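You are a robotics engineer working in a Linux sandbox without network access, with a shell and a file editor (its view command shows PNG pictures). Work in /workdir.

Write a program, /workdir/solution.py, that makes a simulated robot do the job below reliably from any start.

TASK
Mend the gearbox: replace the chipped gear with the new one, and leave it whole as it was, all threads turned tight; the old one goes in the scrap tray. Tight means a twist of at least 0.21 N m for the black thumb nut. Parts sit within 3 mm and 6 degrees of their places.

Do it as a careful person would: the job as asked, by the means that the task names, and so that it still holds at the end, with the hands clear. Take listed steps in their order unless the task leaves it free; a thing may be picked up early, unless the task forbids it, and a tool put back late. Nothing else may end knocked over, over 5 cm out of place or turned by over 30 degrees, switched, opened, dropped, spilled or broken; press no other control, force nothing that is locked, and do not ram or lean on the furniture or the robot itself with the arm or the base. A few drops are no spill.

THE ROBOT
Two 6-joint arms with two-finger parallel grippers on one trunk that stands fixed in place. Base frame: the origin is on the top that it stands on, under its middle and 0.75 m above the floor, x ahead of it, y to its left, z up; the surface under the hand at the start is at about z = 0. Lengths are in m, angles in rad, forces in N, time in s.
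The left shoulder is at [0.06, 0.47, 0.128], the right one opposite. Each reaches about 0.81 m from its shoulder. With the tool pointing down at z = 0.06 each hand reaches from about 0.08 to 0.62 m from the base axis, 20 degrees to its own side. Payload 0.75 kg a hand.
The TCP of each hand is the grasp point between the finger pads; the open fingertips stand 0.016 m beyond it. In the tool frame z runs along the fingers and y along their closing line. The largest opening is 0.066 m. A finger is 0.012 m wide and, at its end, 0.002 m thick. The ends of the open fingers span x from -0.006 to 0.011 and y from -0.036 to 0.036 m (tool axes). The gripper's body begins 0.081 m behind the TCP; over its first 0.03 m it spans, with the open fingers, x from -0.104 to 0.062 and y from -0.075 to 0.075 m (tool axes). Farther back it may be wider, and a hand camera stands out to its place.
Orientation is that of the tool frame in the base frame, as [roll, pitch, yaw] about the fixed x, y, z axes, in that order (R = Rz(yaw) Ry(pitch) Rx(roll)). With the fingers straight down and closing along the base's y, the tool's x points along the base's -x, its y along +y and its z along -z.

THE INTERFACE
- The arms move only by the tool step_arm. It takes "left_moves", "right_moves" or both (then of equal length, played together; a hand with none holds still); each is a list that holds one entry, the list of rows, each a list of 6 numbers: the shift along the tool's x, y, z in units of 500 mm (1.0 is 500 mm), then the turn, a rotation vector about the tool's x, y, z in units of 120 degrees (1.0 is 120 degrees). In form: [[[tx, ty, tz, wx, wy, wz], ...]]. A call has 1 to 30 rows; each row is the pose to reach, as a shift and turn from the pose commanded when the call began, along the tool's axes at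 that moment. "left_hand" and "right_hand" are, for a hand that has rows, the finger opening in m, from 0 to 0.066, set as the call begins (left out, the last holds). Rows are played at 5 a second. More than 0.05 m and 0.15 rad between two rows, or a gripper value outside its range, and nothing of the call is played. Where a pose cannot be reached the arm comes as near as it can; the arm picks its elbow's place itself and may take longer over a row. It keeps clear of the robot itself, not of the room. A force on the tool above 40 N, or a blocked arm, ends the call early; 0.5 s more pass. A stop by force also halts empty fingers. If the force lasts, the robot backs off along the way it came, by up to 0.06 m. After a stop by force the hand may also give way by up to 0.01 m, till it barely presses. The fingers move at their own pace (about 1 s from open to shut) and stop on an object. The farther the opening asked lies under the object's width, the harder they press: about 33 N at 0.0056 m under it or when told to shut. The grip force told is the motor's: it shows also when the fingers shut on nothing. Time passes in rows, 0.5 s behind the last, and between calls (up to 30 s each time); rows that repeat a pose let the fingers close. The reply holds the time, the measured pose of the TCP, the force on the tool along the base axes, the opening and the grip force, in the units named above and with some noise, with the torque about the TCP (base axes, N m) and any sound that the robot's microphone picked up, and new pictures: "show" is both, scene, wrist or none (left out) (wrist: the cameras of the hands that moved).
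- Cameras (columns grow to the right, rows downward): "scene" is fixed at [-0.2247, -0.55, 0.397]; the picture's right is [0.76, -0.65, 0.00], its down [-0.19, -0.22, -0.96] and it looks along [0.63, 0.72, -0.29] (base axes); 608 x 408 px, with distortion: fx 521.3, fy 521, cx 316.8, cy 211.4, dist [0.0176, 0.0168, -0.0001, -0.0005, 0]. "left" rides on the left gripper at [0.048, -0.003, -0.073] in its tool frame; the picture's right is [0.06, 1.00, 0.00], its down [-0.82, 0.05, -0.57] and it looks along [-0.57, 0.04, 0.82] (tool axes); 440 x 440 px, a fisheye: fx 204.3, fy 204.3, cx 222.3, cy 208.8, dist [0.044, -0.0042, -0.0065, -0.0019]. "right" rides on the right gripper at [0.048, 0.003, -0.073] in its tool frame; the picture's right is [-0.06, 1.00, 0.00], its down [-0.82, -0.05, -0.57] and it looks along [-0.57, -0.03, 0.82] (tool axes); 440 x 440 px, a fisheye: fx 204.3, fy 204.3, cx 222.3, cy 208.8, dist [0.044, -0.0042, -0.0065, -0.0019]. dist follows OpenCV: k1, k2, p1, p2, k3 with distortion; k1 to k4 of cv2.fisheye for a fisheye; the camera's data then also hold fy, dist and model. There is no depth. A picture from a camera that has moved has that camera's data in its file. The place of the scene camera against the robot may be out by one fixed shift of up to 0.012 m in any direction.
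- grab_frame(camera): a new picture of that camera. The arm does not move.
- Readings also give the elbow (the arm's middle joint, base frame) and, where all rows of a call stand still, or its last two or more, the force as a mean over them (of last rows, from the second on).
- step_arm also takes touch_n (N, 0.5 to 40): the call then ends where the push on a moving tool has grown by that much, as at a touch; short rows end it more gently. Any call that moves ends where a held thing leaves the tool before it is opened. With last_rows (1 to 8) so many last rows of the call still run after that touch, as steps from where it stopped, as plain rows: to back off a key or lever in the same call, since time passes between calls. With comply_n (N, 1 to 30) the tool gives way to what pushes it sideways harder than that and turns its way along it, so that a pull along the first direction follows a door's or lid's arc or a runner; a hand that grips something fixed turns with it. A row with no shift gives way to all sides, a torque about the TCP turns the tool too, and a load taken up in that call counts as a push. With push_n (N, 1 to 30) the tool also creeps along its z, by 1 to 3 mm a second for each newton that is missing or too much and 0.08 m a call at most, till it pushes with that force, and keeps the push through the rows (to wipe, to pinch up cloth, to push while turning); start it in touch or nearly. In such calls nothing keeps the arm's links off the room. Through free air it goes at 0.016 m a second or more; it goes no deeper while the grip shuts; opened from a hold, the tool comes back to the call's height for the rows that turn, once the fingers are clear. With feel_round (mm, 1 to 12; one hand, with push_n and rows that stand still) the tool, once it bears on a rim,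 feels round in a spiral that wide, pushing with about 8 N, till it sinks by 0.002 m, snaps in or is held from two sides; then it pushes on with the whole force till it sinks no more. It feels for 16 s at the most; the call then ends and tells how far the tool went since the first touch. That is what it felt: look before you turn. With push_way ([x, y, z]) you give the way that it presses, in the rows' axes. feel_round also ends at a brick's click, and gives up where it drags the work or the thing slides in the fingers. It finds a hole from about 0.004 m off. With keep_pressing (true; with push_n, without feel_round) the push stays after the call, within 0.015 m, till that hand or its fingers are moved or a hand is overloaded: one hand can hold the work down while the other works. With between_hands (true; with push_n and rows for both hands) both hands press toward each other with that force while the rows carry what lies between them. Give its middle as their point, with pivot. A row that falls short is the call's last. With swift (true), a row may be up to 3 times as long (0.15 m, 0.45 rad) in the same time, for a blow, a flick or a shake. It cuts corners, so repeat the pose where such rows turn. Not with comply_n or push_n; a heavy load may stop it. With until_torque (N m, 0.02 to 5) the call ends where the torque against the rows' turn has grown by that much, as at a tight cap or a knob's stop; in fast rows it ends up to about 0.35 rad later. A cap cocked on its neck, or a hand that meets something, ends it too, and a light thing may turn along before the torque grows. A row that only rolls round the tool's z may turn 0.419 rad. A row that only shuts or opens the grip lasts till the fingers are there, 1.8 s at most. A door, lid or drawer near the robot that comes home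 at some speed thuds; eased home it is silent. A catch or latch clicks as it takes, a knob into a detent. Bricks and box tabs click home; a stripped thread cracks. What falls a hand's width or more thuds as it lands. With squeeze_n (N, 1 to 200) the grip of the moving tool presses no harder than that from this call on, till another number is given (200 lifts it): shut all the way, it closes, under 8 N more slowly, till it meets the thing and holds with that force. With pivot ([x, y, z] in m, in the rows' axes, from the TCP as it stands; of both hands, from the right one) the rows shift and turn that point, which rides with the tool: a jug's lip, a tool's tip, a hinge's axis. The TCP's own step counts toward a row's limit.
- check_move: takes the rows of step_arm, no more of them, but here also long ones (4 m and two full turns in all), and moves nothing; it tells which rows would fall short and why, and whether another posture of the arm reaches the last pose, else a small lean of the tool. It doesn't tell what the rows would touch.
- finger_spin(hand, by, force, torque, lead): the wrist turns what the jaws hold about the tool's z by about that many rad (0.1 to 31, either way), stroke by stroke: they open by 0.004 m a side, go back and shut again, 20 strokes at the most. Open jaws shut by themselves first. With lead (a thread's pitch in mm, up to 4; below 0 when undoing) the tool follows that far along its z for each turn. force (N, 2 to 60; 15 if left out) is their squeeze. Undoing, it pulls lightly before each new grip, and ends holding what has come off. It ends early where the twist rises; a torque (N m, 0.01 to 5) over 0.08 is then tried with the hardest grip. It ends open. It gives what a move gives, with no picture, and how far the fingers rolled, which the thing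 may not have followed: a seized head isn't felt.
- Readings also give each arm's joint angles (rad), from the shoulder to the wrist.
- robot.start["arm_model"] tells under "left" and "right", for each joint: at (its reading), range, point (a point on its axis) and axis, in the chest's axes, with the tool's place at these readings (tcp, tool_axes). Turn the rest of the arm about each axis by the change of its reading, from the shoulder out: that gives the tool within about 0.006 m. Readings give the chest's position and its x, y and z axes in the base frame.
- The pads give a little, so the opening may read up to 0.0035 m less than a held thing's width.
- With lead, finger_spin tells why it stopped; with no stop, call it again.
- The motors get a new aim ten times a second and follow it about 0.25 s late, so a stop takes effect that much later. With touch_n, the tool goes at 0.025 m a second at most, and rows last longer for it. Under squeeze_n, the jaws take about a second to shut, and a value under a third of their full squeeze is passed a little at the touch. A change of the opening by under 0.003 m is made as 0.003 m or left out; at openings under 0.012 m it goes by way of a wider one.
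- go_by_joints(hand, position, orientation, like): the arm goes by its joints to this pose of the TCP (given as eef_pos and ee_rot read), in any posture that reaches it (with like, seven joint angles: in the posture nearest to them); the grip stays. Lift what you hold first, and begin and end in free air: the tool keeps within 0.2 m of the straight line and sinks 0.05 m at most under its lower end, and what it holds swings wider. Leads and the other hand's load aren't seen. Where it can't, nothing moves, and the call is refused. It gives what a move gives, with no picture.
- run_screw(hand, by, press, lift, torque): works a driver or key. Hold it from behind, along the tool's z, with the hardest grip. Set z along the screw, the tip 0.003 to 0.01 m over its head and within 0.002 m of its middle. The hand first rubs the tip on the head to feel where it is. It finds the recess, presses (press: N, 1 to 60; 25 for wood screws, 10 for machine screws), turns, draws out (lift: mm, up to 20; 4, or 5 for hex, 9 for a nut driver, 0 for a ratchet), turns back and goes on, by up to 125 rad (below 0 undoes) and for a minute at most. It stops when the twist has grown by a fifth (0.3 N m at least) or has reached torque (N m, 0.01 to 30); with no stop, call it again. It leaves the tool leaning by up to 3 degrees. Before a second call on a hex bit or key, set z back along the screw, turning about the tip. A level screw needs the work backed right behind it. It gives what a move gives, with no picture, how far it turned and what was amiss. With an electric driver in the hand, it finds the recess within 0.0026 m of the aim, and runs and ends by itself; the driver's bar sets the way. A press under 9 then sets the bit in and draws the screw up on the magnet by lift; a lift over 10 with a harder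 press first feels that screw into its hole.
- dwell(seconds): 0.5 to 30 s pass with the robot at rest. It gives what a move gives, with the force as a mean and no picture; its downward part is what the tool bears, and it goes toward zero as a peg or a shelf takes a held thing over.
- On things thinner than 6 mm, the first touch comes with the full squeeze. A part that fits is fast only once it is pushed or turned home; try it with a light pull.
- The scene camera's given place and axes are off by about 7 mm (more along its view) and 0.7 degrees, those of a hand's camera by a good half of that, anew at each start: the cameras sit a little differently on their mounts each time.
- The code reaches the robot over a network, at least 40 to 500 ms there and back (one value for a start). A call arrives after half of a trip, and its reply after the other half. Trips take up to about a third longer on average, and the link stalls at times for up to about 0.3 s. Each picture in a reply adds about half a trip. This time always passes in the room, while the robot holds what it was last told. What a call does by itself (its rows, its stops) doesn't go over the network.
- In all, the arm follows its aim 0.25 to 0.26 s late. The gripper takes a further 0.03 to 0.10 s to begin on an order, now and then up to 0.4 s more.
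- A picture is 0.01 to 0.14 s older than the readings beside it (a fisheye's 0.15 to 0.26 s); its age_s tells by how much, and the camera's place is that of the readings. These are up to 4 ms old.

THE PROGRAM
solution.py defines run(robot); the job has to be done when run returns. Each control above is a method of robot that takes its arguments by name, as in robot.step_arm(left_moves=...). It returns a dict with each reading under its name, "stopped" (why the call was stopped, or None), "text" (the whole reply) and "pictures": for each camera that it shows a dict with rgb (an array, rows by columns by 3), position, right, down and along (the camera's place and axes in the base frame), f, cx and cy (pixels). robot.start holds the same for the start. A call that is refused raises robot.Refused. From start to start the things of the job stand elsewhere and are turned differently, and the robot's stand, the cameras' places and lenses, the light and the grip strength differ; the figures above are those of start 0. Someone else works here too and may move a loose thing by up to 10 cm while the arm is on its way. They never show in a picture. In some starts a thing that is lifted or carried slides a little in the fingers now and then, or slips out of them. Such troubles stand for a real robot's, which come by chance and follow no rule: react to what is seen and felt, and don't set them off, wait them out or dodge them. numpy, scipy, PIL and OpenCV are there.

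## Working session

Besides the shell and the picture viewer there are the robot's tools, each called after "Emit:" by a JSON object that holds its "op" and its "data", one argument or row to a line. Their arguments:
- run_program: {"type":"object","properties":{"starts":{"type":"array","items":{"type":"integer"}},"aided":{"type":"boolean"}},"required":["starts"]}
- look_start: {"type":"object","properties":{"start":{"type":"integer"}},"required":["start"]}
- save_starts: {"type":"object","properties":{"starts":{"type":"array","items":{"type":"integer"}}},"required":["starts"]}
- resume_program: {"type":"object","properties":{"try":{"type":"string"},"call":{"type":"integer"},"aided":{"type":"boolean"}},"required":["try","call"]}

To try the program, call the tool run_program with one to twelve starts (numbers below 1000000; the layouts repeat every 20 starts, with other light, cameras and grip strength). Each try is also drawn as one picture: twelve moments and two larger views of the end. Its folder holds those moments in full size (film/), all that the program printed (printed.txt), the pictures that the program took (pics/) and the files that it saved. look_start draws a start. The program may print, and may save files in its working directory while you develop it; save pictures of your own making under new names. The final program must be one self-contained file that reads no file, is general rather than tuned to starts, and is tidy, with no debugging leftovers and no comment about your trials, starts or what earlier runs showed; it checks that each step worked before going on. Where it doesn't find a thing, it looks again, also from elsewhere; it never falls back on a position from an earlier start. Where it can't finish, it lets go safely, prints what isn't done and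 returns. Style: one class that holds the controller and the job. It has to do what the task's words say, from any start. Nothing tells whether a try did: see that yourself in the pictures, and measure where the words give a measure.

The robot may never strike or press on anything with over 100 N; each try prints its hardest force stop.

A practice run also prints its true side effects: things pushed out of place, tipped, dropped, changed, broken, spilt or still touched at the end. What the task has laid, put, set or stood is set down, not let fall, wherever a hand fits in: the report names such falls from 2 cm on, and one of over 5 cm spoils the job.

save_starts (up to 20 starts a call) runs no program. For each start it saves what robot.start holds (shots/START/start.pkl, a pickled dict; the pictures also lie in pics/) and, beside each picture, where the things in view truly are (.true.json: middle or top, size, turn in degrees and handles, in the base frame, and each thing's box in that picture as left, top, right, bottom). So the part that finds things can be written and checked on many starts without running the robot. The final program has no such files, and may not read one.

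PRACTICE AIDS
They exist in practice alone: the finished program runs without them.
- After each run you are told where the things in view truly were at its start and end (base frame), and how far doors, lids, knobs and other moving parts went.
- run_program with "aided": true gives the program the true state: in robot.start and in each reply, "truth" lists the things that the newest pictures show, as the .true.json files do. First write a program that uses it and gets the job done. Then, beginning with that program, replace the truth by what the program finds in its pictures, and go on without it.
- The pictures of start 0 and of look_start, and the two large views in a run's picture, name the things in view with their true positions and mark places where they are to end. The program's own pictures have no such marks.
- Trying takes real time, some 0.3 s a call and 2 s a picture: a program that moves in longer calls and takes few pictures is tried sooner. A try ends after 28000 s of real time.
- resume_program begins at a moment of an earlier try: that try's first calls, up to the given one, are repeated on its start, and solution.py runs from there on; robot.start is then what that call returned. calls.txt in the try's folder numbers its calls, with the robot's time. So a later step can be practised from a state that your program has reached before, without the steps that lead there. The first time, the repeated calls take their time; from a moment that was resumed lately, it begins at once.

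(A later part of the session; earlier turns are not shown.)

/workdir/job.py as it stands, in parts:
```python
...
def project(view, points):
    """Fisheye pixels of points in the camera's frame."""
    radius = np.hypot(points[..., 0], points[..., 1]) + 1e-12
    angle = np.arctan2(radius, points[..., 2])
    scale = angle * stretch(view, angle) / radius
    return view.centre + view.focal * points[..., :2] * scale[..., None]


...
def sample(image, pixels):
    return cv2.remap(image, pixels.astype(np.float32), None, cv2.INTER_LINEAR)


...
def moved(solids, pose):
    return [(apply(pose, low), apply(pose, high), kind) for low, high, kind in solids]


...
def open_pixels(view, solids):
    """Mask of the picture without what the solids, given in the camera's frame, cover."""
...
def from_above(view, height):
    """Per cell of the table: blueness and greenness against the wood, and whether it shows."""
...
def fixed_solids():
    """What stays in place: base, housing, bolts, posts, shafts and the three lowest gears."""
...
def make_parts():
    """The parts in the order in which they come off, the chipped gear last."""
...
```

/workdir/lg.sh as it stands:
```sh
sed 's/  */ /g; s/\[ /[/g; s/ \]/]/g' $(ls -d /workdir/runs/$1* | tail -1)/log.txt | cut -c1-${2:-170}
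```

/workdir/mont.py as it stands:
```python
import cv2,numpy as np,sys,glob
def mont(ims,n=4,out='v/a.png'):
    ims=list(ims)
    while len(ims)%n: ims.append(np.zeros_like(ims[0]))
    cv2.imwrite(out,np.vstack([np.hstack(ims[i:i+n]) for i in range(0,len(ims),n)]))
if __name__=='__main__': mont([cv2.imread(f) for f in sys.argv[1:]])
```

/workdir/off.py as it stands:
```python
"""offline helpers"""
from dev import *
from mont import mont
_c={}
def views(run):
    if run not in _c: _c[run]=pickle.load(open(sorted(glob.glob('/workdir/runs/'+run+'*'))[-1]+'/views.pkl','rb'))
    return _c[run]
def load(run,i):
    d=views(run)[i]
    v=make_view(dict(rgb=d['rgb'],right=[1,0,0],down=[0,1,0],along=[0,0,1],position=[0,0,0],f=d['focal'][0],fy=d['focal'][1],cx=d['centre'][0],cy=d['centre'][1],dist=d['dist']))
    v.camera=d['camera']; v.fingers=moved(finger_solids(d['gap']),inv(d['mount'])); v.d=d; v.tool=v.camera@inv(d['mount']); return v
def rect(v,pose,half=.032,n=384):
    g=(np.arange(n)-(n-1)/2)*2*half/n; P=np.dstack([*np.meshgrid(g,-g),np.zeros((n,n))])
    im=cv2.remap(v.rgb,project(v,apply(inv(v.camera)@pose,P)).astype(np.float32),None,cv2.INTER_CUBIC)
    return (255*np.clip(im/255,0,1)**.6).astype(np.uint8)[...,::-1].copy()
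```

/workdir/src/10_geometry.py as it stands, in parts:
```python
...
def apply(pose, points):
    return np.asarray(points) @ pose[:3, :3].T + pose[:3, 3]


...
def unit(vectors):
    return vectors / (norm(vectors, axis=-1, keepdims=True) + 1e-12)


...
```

Emit:
{"op": "run_program", "data": {
  "starts": [0,1,2,3,4,5,6,7,8,11,15,17],
  "aided": true
}}

```text
start 0: the program ran to its end; ended at 187 s after 101 calls; force stops 0; side effects: none; picture: runs/010_start0/film.png
truly, at the start (base frame, m): twenty-eight-tooth gear middle [0.34, 0.098, 0.043], turned 96.0 degrees; sixteen-tooth gear middle [0.34, 0.142, 0.043], turned -90.0 degrees; new gear middle [0.405, 0.36, 0.011], turned 18.0 degrees; nineteen-tooth gear middle [0.34, 0.142, 0.056], turned -90.0 degrees; twenty-two-tooth gear middle [0.34, 0.098, 0.069], turned 98.0 degrees; twenty-two-tooth gear middle [0.34, 0.142, 0.069], turned -90.0 degrees; nineteen-tooth gear middle [0.34, 0.098, 0.082], turned 99.0 degrees; hub gear middle [0.34, 0.142, 0.088], turned -90.0 degrees; bronze collar middle [0.34, 0.098, 0.095], turned -90.0 degrees; end plate middle [0.34, 0.12, 0.106], turned -90.0 degrees; black thumb nut middle [0.34, 0.212, 0.118], turned -90.0 degrees; black thumb nut middle [0.34, 0.028, 0.118], turned -90.0 degrees; chipped gear middle [0.34, 0.098, 0.056], turned 97.0 degrees; scrap tray top [0.326, -0.2, 0.004], turned -76.0 degrees; scrap tray middle [0.326, -0.2, 0.016], turned -76.0 degrees; packing card middle [0.389, 0.421, 0.003], turned -50.0 degrees
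truly, at the end (base frame, m): twenty-eight-tooth gear middle [0.34, 0.098, 0.043], turned 96.0 degrees; sixteen-tooth gear middle [0.34, 0.142, 0.043], turned -90.0 degrees; new gear middle [0.405, 0.36, 0.011], turned 18.0 degrees; nineteen-tooth gear middle [0.34, 0.142, 0.056], turned -90.0 degrees; twenty-two-tooth gear middle [0.34, 0.098, 0.069], turned 98.0 degrees; twenty-two-tooth gear middle [0.34, 0.142, 0.069], turned -90.0 degrees; nineteen-tooth gear middle [0.34, 0.098, 0.082], turned 99.0 degrees; hub gear middle [0.34, 0.142, 0.088], turned -90.0 degrees; bronze collar middle [0.34, 0.098, 0.095], turned -90.0 degrees; end plate middle [0.34, 0.12, 0.106], turned -90.0 degrees; black thumb nut middle [0.34, 0.212, 0.118], turned -90.0 degrees; black thumb nut middle [0.34, 0.028, 0.118], turned -90.0 degrees; chipped gear middle [0.34, 0.098, 0.056], turned 97.0 degrees; scrap tray top [0.326, -0.2, 0.004], turned -76.0 degrees; packing card middle [0.389, 0.421, 0.003], turned -50.0 degrees; leaflet middle [0.64, 0.099, 0.133], turned -88.0 degrees

start 1: the program ran to its end; ended at 174 s after 104 calls; force stops 0; side effects: none; picture: runs/010_start1/film.png
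truly, at the start (base frame, m): twenty-eight-tooth gear middle [0.24, 0.098, 0.043], turned 96.0 degrees; new gear middle [0.382, 0.426, 0.013], turned 116.0 degrees; nineteen-tooth gear middle [0.24, 0.142, 0.056], turned -90.0 degrees; twenty-two-tooth gear middle [0.24, 0.098, 0.069], turned 98.0 degrees; twenty-two-tooth gear middle [0.24, 0.142, 0.069], turned -90.0 degrees; nineteen-tooth gear middle [0.24, 0.098, 0.082], turned 99.0 degrees; hub gear middle [0.24, 0.142, 0.088], turned -90.0 degrees; end plate middle [0.24, 0.12, 0.106], turned -90.0 degrees; black thumb nut middle [0.24, 0.212, 0.118], turned -90.0 degrees; black thumb nut middle [0.24, 0.028, 0.118], turned -90.0 degrees; chipped gear middle [0.24, 0.098, 0.056], turned 97.0 degrees; scrap tray top [0.313, -0.222, 0.004], turned -108.0 degrees; packing card middle [0.336, 0.401, 0.003], turned -122.0 degrees; leaflet middle [0.544, 0.088, 0.133], turned -95.0 degrees; scrap tray middle [0.313, -0.222, 0.016], turned -108.0 degrees
truly, at the end (base frame, m): twenty-eight-tooth gear middle [0.24, 0.098, 0.043], turned 96.0 degrees; sixteen-tooth gear middle [0.24, 0.142, 0.043], turned -90.0 degrees; new gear middle [0.382, 0.426, 0.013], turned 116.0 degrees; nineteen-tooth gear middle [0.24, 0.142, 0.056], turned -90.0 degrees; twenty-two-tooth gear middle [0.24, 0.098, 0.069], turned 98.0 degrees; twenty-two-tooth gear middle [0.24, 0.142, 0.069], turned -90.0 degrees; nineteen-tooth gear middle [0.24, 0.098, 0.082], turned 99.0 degrees; hub gear middle [0.24, 0.142, 0.088], turned -90.0 degrees; bronze collar middle [0.24, 0.098, 0.095], turned -90.0 degrees; end plate middle [0.24, 0.12, 0.106], turned -90.0 degrees; black thumb nut middle [0.24, 0.212, 0.118], turned -90.0 degrees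; black thumb nut middle [0.24, 0.028, 0.118], turned -90.0 degrees; chipped gear middle [0.24, 0.098, 0.056], turned 97.0 degrees; packing card middle [0.336, 0.401, 0.003], turned -122.0 degrees; scrap tray middle [0.313, -0.222, 0.016], turned -108.0 degrees; leaflet middle [0.544, 0.088, 0.133], turned -95.0 degrees

start 2: the program ran to its end; ended at 149 s after 101 calls; force stops 0; side effects: none; picture: runs/010_start2/film.png
truly, at the start (base frame, m): twenty-eight-tooth gear middle [0.29, 0.048, 0.043], turned 96.0 degrees; sixteen-tooth gear middle [0.29, 0.092, 0.043], turned -90.0 degrees; new gear middle [0.12, 0.203, 0.007], turned -127.0 degrees; nineteen-tooth gear middle [0.29, 0.092, 0.056], turned -90.0 degrees; twenty-two-tooth gear middle [0.29, 0.048, 0.069], turned 98.0 degrees; twenty-two-tooth gear middle [0.29, 0.092, 0.069], turned -90.0 degrees; nineteen-tooth gear middle [0.29, 0.048, 0.082], turned 99.0 degrees; hub gear middle [0.29, 0.092, 0.088], turned -90.0 degrees; bronze collar middle [0.29, 0.048, 0.095], turned -90.0 degrees; end plate middle [0.29, 0.07, 0.106], turned -90.0 degrees; black thumb nut middle [0.29, 0.162, 0.118], turned -90.0 degrees; black thumb nut middle [0.29, -0.022, 0.118], turned -90.0 degrees; chipped gear middle [0.29, 0.048, 0.056], turned 97.0 degrees; scrap tray top [0.306, -0.206, 0.004], turned -103.0 degrees; scrap tray middle [0.306, -0.206, 0.016], turned -103.0 degrees; leaflet middle [0.539, 0.107, 0.133], turned -88.0 degrees
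truly, at the end (base frame, m): twenty-eight-tooth gear middle [0.29, 0.048, 0.043], turned 96.0 degrees; sixteen-tooth gear middle [0.29, 0.092, 0.043], turned -90.0 degrees; new gear middle [0.12, 0.203, 0.007], turned -127.0 degrees; nineteen-tooth gear middle [0.29, 0.092, 0.056], turned -90.0 degrees; twenty-two-tooth gear middle [0.29, 0.048, 0.069], turned 98.0 degrees; twenty-two-tooth gear middle [0.29, 0.092, 0.069], turned -90.0 degrees; nineteen-tooth gear middle [0.29, 0.048, 0.082], turned 99.0 degrees; hub gear middle [0.29, 0.092, 0.088], turned -90.0 degrees; bronze collar middle [0.29, 0.048, 0.095], turned -90.0 degrees; end plate middle [0.29, 0.07, 0.106], turned -90.0 degrees; black thumb nut middle [0.29, 0.162, 0.118], turned -90.0 degrees; black thumb nut middle [0.29, -0.022, 0.118], turned -90.0 degrees; chipped gear middle [0.29, 0.048, 0.056], turned 97.0 degrees; scrap tray top [0.306, -0.206, 0.004], turned -103.0 degrees; packing card middle [0.36, 0.33, 0.003], turned -87.0 degrees; scrap tray middle [0.306, -0.206, 0.016], turned -103.0 degrees

start 3: the program ran to its end; ended at 155 s after 104 calls; force stops 0; side effects: none; picture: runs/010_start3/film.png
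truly, at the start (base frame, m): twenty-eight-tooth gear middle [0.34, 0.098, 0.043], turned 96.0 degrees; new gear middle [0.437, 0.167, 0.007], turned -176.0 degrees; nineteen-tooth gear middle [0.34, 0.142, 0.056], turned -90.0 degrees; twenty-two-tooth gear middle [0.34, 0.098, 0.069], turned 98.0 degrees; twenty-two-tooth gear middle [0.34, 0.142, 0.069], turned -90.0 degrees; nineteen-tooth gear middle [0.34, 0.098, 0.082], turned 99.0 degrees; hub gear middle [0.34, 0.142, 0.088], turned -90.0 degrees; bronze collar middle [0.34, 0.098, 0.095], turned -90.0 degrees; end plate middle [0.34, 0.12, 0.106], turned -90.0 degrees; black thumb nut middle [0.34, 0.212, 0.118], turned -90.0 degrees; black thumb nut middle [0.34, 0.028, 0.118], turned -90.0 degrees; chipped gear middle [0.34, 0.098, 0.056], turned 97.0 degrees; scrap tray top [0.458, -0.18, 0.004], turned -109.0 degrees; leaflet middle [0.588, 0.253, 0.133], turned -89.0 degrees; packing card middle [0.41, 0.38, 0.003], turned -87.0 degrees; scrap tray middle [0.458, -0.18, 0.016], turned -109.0 degrees
truly, at the end (base frame, m): twenty-eight-tooth gear middle [0.34, 0.098, 0.043], turned 96.0 degrees; sixteen-tooth gear middle [0.34, 0.142, 0.043], turned -90.0 degrees; new gear middle [0.437, 0.167, 0.007], turned -176.0 degrees; nineteen-tooth gear middle [0.34, 0.142, 0.056], turned -90.0 degrees; twenty-two-tooth gear middle [0.34, 0.098, 0.069], turned 98.0 degrees; twenty-two-tooth gear middle [0.34, 0.142, 0.069], turned -90.0 degrees; nineteen-tooth gear middle [0.34, 0.098, 0.082], turned 99.0 degrees; hub gear middle [0.34, 0.142, 0.088], turned -90.0 degrees; bronze collar middle [0.34, 0.098, 0.095], turned -90.0 degrees; end plate middle [0.34, 0.12, 0.106], turned -90.0 degrees; black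 thumb nut middle [0.34, 0.028, 0.118], turned -90.0 degrees; chipped gear middle [0.34, 0.098, 0.056], turned 97.0 degrees; scrap tray top [0.458, -0.18, 0.004], turned -109.0 degrees; leaflet middle [0.588, 0.253, 0.133], turned -89.0 degrees; packing card middle [0.41, 0.38, 0.003], turned -87.0 degrees; scrap tray middle [0.458, -0.18, 0.016], turned -109.0 degrees

start 4: the program ran to its end; ended at 187 s after 104 calls; force stops 0; side effects: none; picture: runs/010_start4/film.png
truly, at the start (base frame, m): twenty-eight-tooth gear middle [0.24, 0.098, 0.043], turned 96.0 degrees; sixteen-tooth gear middle [0.24, 0.142, 0.043], turned -90.0 degrees; new gear middle [0.171, 0.322, 0.007], turned -84.0 degrees; nineteen-tooth gear middle [0.24, 0.142, 0.056], turned -90.0 degrees; twenty-two-tooth gear middle [0.24, 0.098, 0.069], turned 98.0 degrees; twenty-two-tooth gear middle [0.24, 0.142, 0.069], turned -90.0 degrees; nineteen-tooth gear middle [0.24, 0.098, 0.082], turned 99.0 degrees; hub gear middle [0.24, 0.142, 0.088], turned -90.0 degrees; end plate middle [0.24, 0.12, 0.106], turned -90.0 degrees; black thumb nut middle [0.24, 0.212, 0.118], turned -90.0 degrees; black thumb nut middle [0.24, 0.028, 0.118], turned -90.0 degrees; chipped gear middle [0.24, 0.098, 0.056], turned 97.0 degrees; scrap tray top [0.237, -0.159, 0.004], turned -86.0 degrees; scrap tray middle [0.237, -0.159, 0.016], turned -86.0 degrees; leaflet middle [0.53, 0.069, 0.133], turned -90.0 degrees; packing card middle [0.31, 0.38, 0.003], turned -87.0 degrees
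truly, at the end (base frame, m): twenty-eight-tooth gear middle [0.24, 0.098, 0.043], turned 96.0 degrees; sixteen-tooth gear middle [0.24, 0.142, 0.043], turned -90.0 degrees; new gear middle [0.171, 0.322, 0.007], turned -84.0 degrees; nineteen-tooth gear middle [0.24, 0.142, 0.056], turned -90.0 degrees; twenty-two-tooth gear middle [0.24, 0.098, 0.069], turned 98.0 degrees; twenty-two-tooth gear middle [0.24, 0.142, 0.069], turned -90.0 degrees; nineteen-tooth gear middle [0.24, 0.098, 0.082], turned 99.0 degrees; hub gear middle [0.24, 0.142, 0.088], turned -90.0 degrees; bronze collar middle [0.24, 0.098, 0.095], turned -90.0 degrees; end plate middle [0.24, 0.12, 0.106], turned -90.0 degrees; black thumb nut middle [0.24, 0.212, 0.118], turned -90.0 degrees; black thumb nut middle [0.24, 0.028, 0.118], turned -90.0 degrees; chipped gear middle [0.24, 0.098, 0.056], turned 97.0 degrees; scrap tray top [0.237, -0.159, 0.004], turned -86.0 degrees; packing card middle [0.31, 0.38, 0.003], turned -87.0 degrees; scrap tray middle [0.237, -0.159, 0.016], turned -86.0 degrees

start 5: the program ran to its end; ended at 151 s after 101 calls; force stops 0; side effects: none; picture: runs/010_start5/film.png
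truly, at the start (base frame, m): twenty-eight-tooth gear middle [0.34, 0.048, 0.043], turned 96.0 degrees; sixteen-tooth gear middle [0.34, 0.092, 0.043], turned -90.0 degrees; new gear middle [0.422, 0.474, 0.007], turned -126.0 degrees; nineteen-tooth gear middle [0.34, 0.092, 0.056], turned -90.0 degrees; twenty-two-tooth gear middle [0.34, 0.048, 0.069], turned 98.0 degrees; twenty-two-tooth gear middle [0.34, 0.092, 0.069], turned -90.0 degrees; nineteen-tooth gear middle [0.34, 0.048, 0.082], turned 99.0 degrees; hub gear middle [0.34, 0.092, 0.088], turned -90.0 degrees; end plate middle [0.34, 0.07, 0.106], turned -90.0 degrees; black thumb nut middle [0.34, 0.162, 0.118], turned -90.0 degrees; black thumb nut middle [0.34, -0.022, 0.118], turned -90.0 degrees; chipped gear middle [0.34, 0.048, 0.056], turned 97.0 degrees; scrap tray top [0.472, -0.25, 0.004], turned -56.0 degrees; packing card middle [0.41, 0.33, 0.003], turned -87.0 degrees; leaflet middle [0.615, 0.074, 0.133], turned -92.0 degrees; scrap tray middle [0.472, -0.25, 0.016], turned -56.0 degrees
truly, at the end (base frame, m): twenty-eight-tooth gear middle [0.34, 0.048, 0.043], turned 96.0 degrees; sixteen-tooth gear middle [0.34, 0.092, 0.043], turned -90.0 degrees; new gear middle [0.422, 0.474, 0.007], turned -126.0 degrees; nineteen-tooth gear middle [0.34, 0.092, 0.056], turned -90.0 degrees; twenty-two-tooth gear middle [0.34, 0.048, 0.069], turned 98.0 degrees; twenty-two-tooth gear middle [0.34, 0.092, 0.069], turned -90.0 degrees; nineteen-tooth gear middle [0.34, 0.048, 0.082], turned 99.0 degrees; hub gear middle [0.34, 0.092, 0.088], turned -90.0 degrees; end plate middle [0.34, 0.07, 0.106], turned -90.0 degrees; black thumb nut middle [0.34, 0.162, 0.118], turned -90.0 degrees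; black thumb nut middle [0.34, -0.022, 0.118], turned -90.0 degrees; chipped gear middle [0.34, 0.048, 0.056], turned 97.0 degrees; scrap tray top [0.472, -0.25, 0.004], turned -56.0 degrees; packing card middle [0.41, 0.33, 0.003], turned -87.0 degrees; scrap tray middle [0.472, -0.25, 0.016], turned -56.0 degrees; leaflet middle [0.615, 0.074, 0.133], turned -92.0 degrees

start 6: the program ran to its end; ended at 178 s after 101 calls; force stops 0; side effects: none; picture: runs/010_start6/film.png
truly, at the start (base frame, m): twenty-eight-tooth gear middle [0.34, 0.098, 0.043], turned 96.0 degrees; sixteen-tooth gear middle [0.34, 0.142, 0.043], turned -90.0 degrees; new gear middle [0.465, 0.114, 0.007], turned -118.0 degrees; nineteen-tooth gear middle [0.34, 0.142, 0.056], turned -90.0 degrees; twenty-two-tooth gear middle [0.34, 0.098, 0.069], turned 98.0 degrees; twenty-two-tooth gear middle [0.34, 0.142, 0.069], turned -90.0 degrees; nineteen-tooth gear middle [0.34, 0.098, 0.082], turned 99.0 degrees; hub gear middle [0.34, 0.142, 0.088], turned -90.0 degrees; end plate middle [0.34, 0.12, 0.106], turned -90.0 degrees; black thumb nut middle [0.34, 0.212, 0.118], turned -90.0 degrees; black thumb nut middle [0.34, 0.028, 0.118], turned -90.0 degrees; chipped gear middle [0.34, 0.098, 0.056], turned 97.0 degrees; scrap tray top [0.362, -0.224, 0.004], turned -115.0 degrees; scrap tray middle [0.362, -0.224, 0.016], turned -115.0 degrees; packing card middle [0.41, 0.38, 0.003], turned -87.0 degrees; leaflet middle [0.622, 0.079, 0.133], turned -92.0 degrees
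truly, at the end (base frame, m): twenty-eight-tooth gear middle [0.34, 0.098, 0.043], turned 96.0 degrees; sixteen-tooth gear middle [0.34, 0.142, 0.043], turned -90.0 degrees; new gear middle [0.465, 0.114, 0.007], turned -118.0 degrees; nineteen-tooth gear middle [0.34, 0.142, 0.056], turned -90.0 degrees; twenty-two-tooth gear middle [0.34, 0.098, 0.069], turned 98.0 degrees; twenty-two-tooth gear middle [0.34, 0.142, 0.069], turned -90.0 degrees; nineteen-tooth gear middle [0.34, 0.098, 0.082], turned 99.0 degrees; hub gear middle [0.34, 0.142, 0.088], turned -90.0 degrees; bronze collar middle [0.34, 0.098, 0.095], turned -90.0 degrees; end plate middle [0.34, 0.12, 0.106], turned -90.0 degrees; black thumb nut middle [0.34, 0.212, 0.118], turned -90.0 degrees; black thumb nut middle [0.34, 0.028, 0.118], turned -90.0 degrees; chipped gear middle [0.34, 0.098, 0.056], turned 97.0 degrees; leaflet middle [0.622, 0.079, 0.133], turned -92.0 degrees; packing card middle [0.41, 0.38, 0.003], turned -87.0 degrees; scrap tray middle [0.362, -0.224, 0.016], turned -115.0 degrees

start 7: the program ran to its end; ended at 149 s after 101 calls; force stops 0; side effects: none; picture: runs/010_start7/film.png
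truly, at the start (base frame, m): twenty-eight-tooth gear middle [0.34, -0.002, 0.043], turned 96.0 degrees; sixteen-tooth gear middle [0.34, 0.042, 0.043], turned -90.0 degrees; new gear middle [0.425, 0.304, 0.013], turned -46.0 degrees; nineteen-tooth gear middle [0.34, 0.042, 0.056], turned -90.0 degrees; twenty-two-tooth gear middle [0.34, -0.002, 0.069], turned 98.0 degrees; twenty-two-tooth gear middle [0.34, 0.042, 0.069], turned -90.0 degrees; nineteen-tooth gear middle [0.34, -0.002, 0.082], turned 99.0 degrees; hub gear middle [0.34, 0.042, 0.088], turned -90.0 degrees; bronze collar middle [0.34, -0.002, 0.095], turned -90.0 degrees; end plate middle [0.34, 0.02, 0.106], turned -90.0 degrees; black thumb nut middle [0.34, 0.112, 0.118], turned -90.0 degrees; black thumb nut middle [0.34, -0.072, 0.118], turned -90.0 degrees; chipped gear middle [0.34, -0.002, 0.056], turned 97.0 degrees; scrap tray top [0.426, -0.235, 0.004], turned -102.0 degrees; scrap tray middle [0.426, -0.235, 0.016], turned -102.0 degrees; packing card middle [0.371, 0.291, 0.003], turned -52.0 degrees
truly, at the end (base frame, m): twenty-eight-tooth gear middle [0.34, -0.002, 0.043], turned 96.0 degrees; sixteen-tooth gear middle [0.34, 0.042, 0.043], turned -90.0 degrees; new gear middle [0.425, 0.304, 0.013], turned -46.0 degrees; nineteen-tooth gear middle [0.34, 0.042, 0.056], turned -90.0 degrees; twenty-two-tooth gear middle [0.34, -0.002, 0.069], turned 98.0 degrees; twenty-two-tooth gear middle [0.34, 0.042, 0.069], turned -90.0 degrees; nineteen-tooth gear middle [0.34, -0.002, 0.082], turned 99.0 degrees; hub gear middle [0.34, 0.042, 0.088], turned -90.0 degrees; bronze collar middle [0.34, -0.002, 0.095], turned -90.0 degrees; end plate middle [0.34, 0.02, 0.106], turned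 -90.0 degrees; black thumb nut middle [0.34, 0.112, 0.118], turned -90.0 degrees; black thumb nut middle [0.34, -0.072, 0.118], turned -90.0 degrees; chipped gear middle [0.34, -0.002, 0.056], turned 97.0 degrees; scrap tray top [0.426, -0.235, 0.004], turned -102.0 degrees; packing card middle [0.371, 0.291, 0.003], turned -52.0 degrees; leaflet middle [0.615, 0.012, 0.133], turned -92.0 degrees

start 8: the program ran to its end; ended at 184 s after 101 calls; force stops 0; side effects: none; picture: runs/010_start8/film.png
truly, at the start (base frame, m): twenty-eight-tooth gear middle [0.29, -0.002, 0.043], turned 96.0 degrees; sixteen-tooth gear middle [0.29, 0.042, 0.043], turned -90.0 degrees; new gear middle [0.532, 0.22, 0.007], turned 66.0 degrees; nineteen-tooth gear middle [0.29, 0.042, 0.056], turned -90.0 degrees; twenty-two-tooth gear middle [0.29, -0.002, 0.069], turned 98.0 degrees; twenty-two-tooth gear middle [0.29, 0.042, 0.069], turned -90.0 degrees; nineteen-tooth gear middle [0.29, -0.002, 0.082], turned 99.0 degrees; hub gear middle [0.29, 0.042, 0.088], turned -90.0 degrees; end plate middle [0.29, 0.02, 0.106], turned -90.0 degrees; black thumb nut middle [0.29, 0.112, 0.118], turned -90.0 degrees; black thumb nut middle [0.29, -0.072, 0.118], turned -90.0 degrees; chipped gear middle [0.29, -0.002, 0.056], turned 97.0 degrees; scrap tray top [0.295, -0.272, 0.004], turned -68.0 degrees; scrap tray middle [0.295, -0.272, 0.016], turned -68.0 degrees; packing card middle [0.36, 0.28, 0.003], turned -87.0 degrees; leaflet middle [0.576, -0.07, 0.133], turned -88.0 degrees
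truly, at the end (base frame, m): twenty-eight-tooth gear middle [0.29, -0.002, 0.043], turned 96.0 degrees; sixteen-tooth gear middle [0.29, 0.042, 0.043], turned -90.0 degrees; new gear middle [0.532, 0.22, 0.007], turned 66.0 degrees; nineteen-tooth gear middle [0.29, 0.042, 0.056], turned -90.0 degrees; twenty-two-tooth gear middle [0.29, -0.002, 0.069], turned 98.0 degrees; twenty-two-tooth gear middle [0.29, 0.042, 0.069], turned -90.0 degrees; nineteen-tooth gear middle [0.29, -0.002, 0.082], turned 99.0 degrees; hub gear middle [0.29, 0.042, 0.088], turned -90.0 degrees; end plate middle [0.29, 0.02, 0.106], turned -90.0 degrees; black thumb nut middle [0.29, 0.112, 0.118], turned -90.0 degrees; black thumb nut middle [0.29, -0.072, 0.118], turned -90.0 degrees; chipped gear middle [0.29, -0.002, 0.056], turned 97.0 degrees; scrap tray top [0.295, -0.272, 0.004], turned -68.0 degrees; packing card middle [0.36, 0.28, 0.003], turned -87.0 degrees; leaflet middle [0.576, -0.07, 0.133], turned -88.0 degrees; scrap tray middle [0.295, -0.272, 0.016], turned -68.0 degrees

start 11: the program ran to its end; ended at 196 s after 104 calls; force stops 0; side effects: none; picture: runs/010_start11/film.png
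truly, at the start (base frame, m): twenty-eight-tooth gear middle [0.24, 0.098, 0.043], turned 96.0 degrees; sixteen-tooth gear middle [0.24, 0.142, 0.043], turned -90.0 degrees; new gear middle [0.299, 0.41, 0.013], turned -151.0 degrees; nineteen-tooth gear middle [0.24, 0.142, 0.056], turned -90.0 degrees; twenty-two-tooth gear middle [0.24, 0.098, 0.069], turned 98.0 degrees; twenty-two-tooth gear middle [0.24, 0.142, 0.069], turned -90.0 degrees; nineteen-tooth gear middle [0.24, 0.098, 0.082], turned 99.0 degrees; hub gear middle [0.24, 0.142, 0.088], turned -90.0 degrees; bronze collar middle [0.24, 0.098, 0.095], turned -90.0 degrees; end plate middle [0.24, 0.12, 0.106], turned -90.0 degrees; black thumb nut middle [0.24, 0.212, 0.118], turned -90.0 degrees; black thumb nut middle [0.24, 0.028, 0.118], turned -90.0 degrees; chipped gear middle [0.24, 0.098, 0.056], turned 97.0 degrees; scrap tray top [0.258, -0.229, 0.004], turned -120.0 degrees; leaflet middle [0.528, 0.145, 0.133], turned -93.0 degrees; packing card middle [0.297, 0.368, 0.003], turned -107.0 degrees
truly, at the end (base frame, m): twenty-eight-tooth gear middle [0.24, 0.098, 0.043], turned 96.0 degrees; sixteen-tooth gear middle [0.24, 0.142, 0.043], turned -90.0 degrees; new gear middle [0.299, 0.41, 0.013], turned -151.0 degrees; nineteen-tooth gear middle [0.24, 0.142, 0.056], turned -90.0 degrees; twenty-two-tooth gear middle [0.24, 0.098, 0.069], turned 98.0 degrees; twenty-two-tooth gear middle [0.24, 0.142, 0.069], turned -90.0 degrees; nineteen-tooth gear middle [0.24, 0.098, 0.082], turned 99.0 degrees; hub gear middle [0.24, 0.142, 0.088], turned -90.0 degrees; bronze collar middle [0.24, 0.098, 0.095], turned -90.0 degrees; end plate middle [0.24, 0.12, 0.106], turned -90.0 degrees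; black thumb nut middle [0.24, 0.212, 0.118], turned -90.0 degrees; black thumb nut middle [0.24, 0.028, 0.118], turned -90.0 degrees; chipped gear middle [0.24, 0.098, 0.056], turned 97.0 degrees; scrap tray top [0.258, -0.229, 0.004], turned -120.0 degrees; packing card middle [0.297, 0.368, 0.003], turned -107.0 degrees; scrap tray middle [0.258, -0.229, 0.016], turned -120.0 degrees

start 15: the program ran to its end; ended at 155 s after 101 calls; force stops 0; side effects: none; picture: runs/010_start15/film.png
truly, at the start (base frame, m): twenty-eight-tooth gear middle [0.34, 0.048, 0.043], turned 96.0 degrees; new gear middle [0.445, 0.213, 0.007], turned 5.0 degrees; twenty-two-tooth gear middle [0.34, 0.048, 0.069], turned 98.0 degrees; hub gear middle [0.34, 0.092, 0.088], turned -90.0 degrees; end plate middle [0.34, 0.07, 0.106], turned -90.0 degrees; black thumb nut middle [0.34, 0.162, 0.118], turned -90.0 degrees; black thumb nut middle [0.34, -0.022, 0.118], turned -90.0 degrees; chipped gear middle [0.34, 0.048, 0.056], turned 97.0 degrees; scrap tray top [0.537, -0.209, 0.004], turned -88.0 degrees; packing card middle [0.41, 0.33, 0.003], turned -87.0 degrees; scrap tray middle [0.537, -0.209, 0.016], turned -88.0 degrees; leaflet middle [0.642, 0.139, 0.133], turned -94.0 degrees
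truly, at the end (base frame, m): twenty-eight-tooth gear middle [0.34, 0.048, 0.043], turned 96.0 degrees; sixteen-tooth gear middle [0.34, 0.092, 0.043], turned -90.0 degrees; new gear middle [0.445, 0.213, 0.007], turned 5.0 degrees; nineteen-tooth gear middle [0.34, 0.092, 0.056], turned -90.0 degrees; twenty-two-tooth gear middle [0.34, 0.048, 0.069], turned 98.0 degrees; twenty-two-tooth gear middle [0.34, 0.092, 0.069], turned -90.0 degrees; nineteen-tooth gear middle [0.34, 0.048, 0.082], turned 99.0 degrees; hub gear middle [0.34, 0.092, 0.088], turned -90.0 degrees; bronze collar middle [0.34, 0.048, 0.095], turned -90.0 degrees; end plate middle [0.34, 0.07, 0.106], turned -90.0 degrees; black thumb nut middle [0.34, 0.162, 0.118], turned -90.0 degrees; black thumb nut middle [0.34, -0.022, 0.118], turned -90.0 degrees; chipped gear middle [0.34, 0.048, 0.056], turned 97.0 degrees; scrap tray top [0.537, -0.209, 0.004], turned -88.0 degrees; packing card middle [0.41, 0.33, 0.003], turned -87.0 degrees; leaflet middle [0.642, 0.139, 0.133], turned -94.0 degrees

start 17: the program ran to its end; ended at 195 s after 104 calls; force stops 0; side effects: none; picture: runs/010_start17/film.png
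truly, at the start (base frame, m): twenty-eight-tooth gear middle [0.34, 0.048, 0.043], turned 96.0 degrees; new gear middle [0.447, 0.082, 0.007], turned -21.0 degrees; nineteen-tooth gear middle [0.34, 0.092, 0.056], turned -90.0 degrees; twenty-two-tooth gear middle [0.34, 0.048, 0.069], turned 98.0 degrees; twenty-two-tooth gear middle [0.34, 0.092, 0.069], turned -90.0 degrees; nineteen-tooth gear middle [0.34, 0.048, 0.082], turned 99.0 degrees; hub gear middle [0.34, 0.092, 0.088], turned -90.0 degrees; end plate middle [0.34, 0.07, 0.106], turned -90.0 degrees; black thumb nut middle [0.34, 0.162, 0.118], turned -90.0 degrees; black thumb nut middle [0.34, -0.022, 0.118], turned -90.0 degrees; chipped gear middle [0.34, 0.048, 0.056], turned 97.0 degrees; scrap tray top [0.329, -0.187, 0.004], turned -107.0 degrees; scrap tray middle [0.329, -0.187, 0.016], turned -107.0 degrees; packing card middle [0.41, 0.33, 0.003], turned -87.0 degrees; leaflet middle [0.611, -0.034, 0.133], turned -95.0 degrees
truly, at the end (base frame, m): twenty-eight-tooth gear middle [0.34, 0.048, 0.043], turned 96.0 degrees; sixteen-tooth gear middle [0.34, 0.092, 0.043], turned -90.0 degrees; new gear middle [0.447, 0.082, 0.007], turned -21.0 degrees; nineteen-tooth gear middle [0.34, 0.092, 0.056], turned -90.0 degrees; twenty-two-tooth gear middle [0.34, 0.048, 0.069], turned 98.0 degrees; twenty-two-tooth gear middle [0.34, 0.092, 0.069], turned -90.0 degrees; nineteen-tooth gear middle [0.34, 0.048, 0.082], turned 99.0 degrees; hub gear middle [0.34, 0.092, 0.088], turned -90.0 degrees; bronze collar middle [0.34, 0.048, 0.095], turned -90.0 degrees; end plate middle [0.34, 0.07, 0.106], turned -90.0 degrees; black thumb nut middle [0.34, 0.162, 0.118], turned -90.0 degrees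; black thumb nut middle [0.34, -0.022, 0.118], turned -90.0 degrees; chipped gear middle [0.34, 0.048, 0.056], turned 97.0 degrees; scrap tray top [0.329, -0.187, 0.004], turned -107.0 degrees; leaflet middle [0.611, -0.034, 0.133], turned -95.0 degrees; packing card middle [0.41, 0.33, 0.003], turned -87.0 degrees
```

```bash
cd /workdir
for s in 0 1 2 3 4 5 6 7 8 11 15 17; do echo -n "$s: "; grep sight runs/010_start$s/log.txt | awk '{printf "%s ",$6}'; echo; done | sed 's/0\././g'; ./lg.sh 010_start4 | tail -11
cat > a10.py <<'EOF'
from off import *
ims=[]
for st in (0,1,2,3,4,5,6,7,8,11,15,17):
    run=f'010_start{st}/'[:-1]; V=pickle.load(open(f'runs/{run}/views.pkl','rb')); import off; off._c[run]=V
    best=np.zeros(CELLS.shape[:2]); mos=np.zeros((*best.shape,3),np.uint8); W=best.copy(); N=best.copy()
    for i in range(len(V)-3):
        if np.allclose(V[i]['stand'],np.eye(4)): continue
        v=load(run,i); v.open=open_pixels(v,v.fingers+moved(fixed_solids()+sum((moved(p.solids,p.pose) for p in make_parts()),[]),inv(v.camera))); b,g,sh=from_above(v,.004)
        P=np.dstack([CELLS,np.full(best.shape,.004)]); stp=unit(v.camera[:3,3]-P)[...,2]*sh
        rgb=sample(v.rgb,project(v,apply(inv(v.camera),P))); m=stp>best; mos[m]=rgb[m][:,::-1]; best=np.maximum(best,stp)
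        wood=(b>-.45)&(b<.3)&(abs(g)<.11); W+=stp**4*wood; N+=stp**4
    sh=(W/(N+1e-6)*255).astype(np.uint8); im=np.dstack([sh]*3); im[N==0]=(90,0,0)
    ims.append(np.hstack([mos[20:320,30:220],im[20:320,30:220]])[::-1])
mont(ims)
EOF
python3 a10.py
```

```text
0: .94 .79 .99 .97 .93 .99 .95 .98 .98 .98 .97 .97 .96 .98 .96 .97 .85 .95 .97 .94 .97 .96 .93 .96 .98 .99 .92 .95 .9 .99 .98 .96 .89 
1: 1.0 .81 1.0 .78 1.0 .89 .98 .95 .91 .99 .89 .95 .97 .98 1.0 1.0 .0 .97 .82 .89 .95 .97 .95 .92 .91 .93 .93 .98 .95 .96 .94 .99 1.0 1.0 .0 
2: .97 .79 .98 .96 .97 .98 .95 .94 .94 .98 .98 .94 .98 .98 1.0 .94 .77 .94 .96 .97 .97 .93 .96 .97 .98 .95 .96 .98 .99 .96 .96 .95 .95 
3: 1.0 .83 .98 .85 .99 1.0 1.0 .99 .95 .96 .98 .99 1.0 1.0 1.0 1.0 .0 .97 .82 .94 .95 .97 .94 .92 .98 .96 .96 .96 .97 .96 .97 .98 .96 .95 .92 
4: 1.0 .81 1.0 .76 .95 .95 .94 .99 .94 .95 .93 .98 .93 .99 .97 .99 .0 .94 .78 .94 .97 .95 .96 .94 .96 .96 .98 .96 .96 .96 .95 .99 1.0 .95 .9 
5: .95 .79 .95 .93 .96 .93 .94 .96 .94 .93 .99 1.0 .98 .98 .99 .95 .83 .94 .97 .95 .98 .95 .94 .98 .97 .93 .98 .98 .97 .99 .0 .0 .0 
6: .99 .83 .98 .95 .94 .94 .96 .97 1.0 .97 .98 .99 .97 .99 .97 .99 .85 .96 .97 .94 .97 .97 .98 .96 .95 .99 .98 .97 .98 .97 .91 .91 .75 
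7: .98 .84 .98 .97 .96 .95 .97 .98 .95 .99 .97 .99 1.0 1.0 .0 .95 .84 .95 .98 .96 .98 .97 .99 .97 .99 .97 .95 .93 .97 .88 .88 .88 .87 
8: 1.0 .82 .98 .97 .98 .99 .95 .97 .95 .98 1.0 .95 .97 .99 .98 .97 .81 .96 .97 .97 .99 .99 .97 .98 .99 .98 .96 .93 .96 .97 .98 .0 .0 
11: 1.0 .8 .99 .8 .99 .95 .98 .96 .94 .98 .96 .99 .99 1.0 1.0 .0 .0 .97 .83 .94 .95 .93 .96 .96 .94 .96 .96 .97 .96 .97 .95 .94 .94 .96 .97 
15: .94 .82 .99 .87 .95 .94 .95 .99 .98 .98 .98 .99 1.0 1.0 1.0 .99 .86 .96 .95 .98 .98 .95 .98 .98 .96 .93 .99 .99 .93 .96 .96 .96 .96 
17: .99 .82 .99 .85 .99 .97 .98 .96 .96 .98 .96 .95 1.0 .98 1.0 1.0 .0 .98 .85 .97 .97 .98 .96 .97 .98 .98 .95 .98 .96 .99 .99 .98 .97 .94 .91 
77 140 sight 24 left 0.96 522 tip [-0.4 0.4 -0.] rot [5.2 -1.1 0.2]
80 147 sight 25 left 0.98 335 tip [0.4 0.2 -0.6] rot [2. -1. 0.1]
83 154 sight 26 left 0.96 339 tip [-0.5 -0. -0.2] rot [-1.5 1.1 -1.4]
86 159 sight 27 left 0.96 333 tip [-0.4 0.6 0.2] rot [-4.3 1.9 2.5]
89 163 sight 28 left 0.96 244 tip [0.6 -0.1 0.4] rot [3.9 2. -0.2]
92 168 sight 29 left 0.95 345 tip [-0.1 -0.4 0.7] rot [7.3 -1.7 1.7]
95 172 sight 30 left 0.99 125 tip [3. -2.5 -0.2] rot [8.9 8.1 -4.3]
95 172 === MARK surveyed
98 179 sight 31 left 1.0 110 tip [-4.7 0.3 -3.2] rot [1.8 -39.4 2.]
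101 183 sight 32 left 0.95 86 tip [0.4 -1.1 -3.2] rot [-2.9 -0.9 -1.5]
104 187 sight 33 left 0.9 87 tip [-0.3 -2.6 -2.3] rot [8. -4.2 2.3]
```

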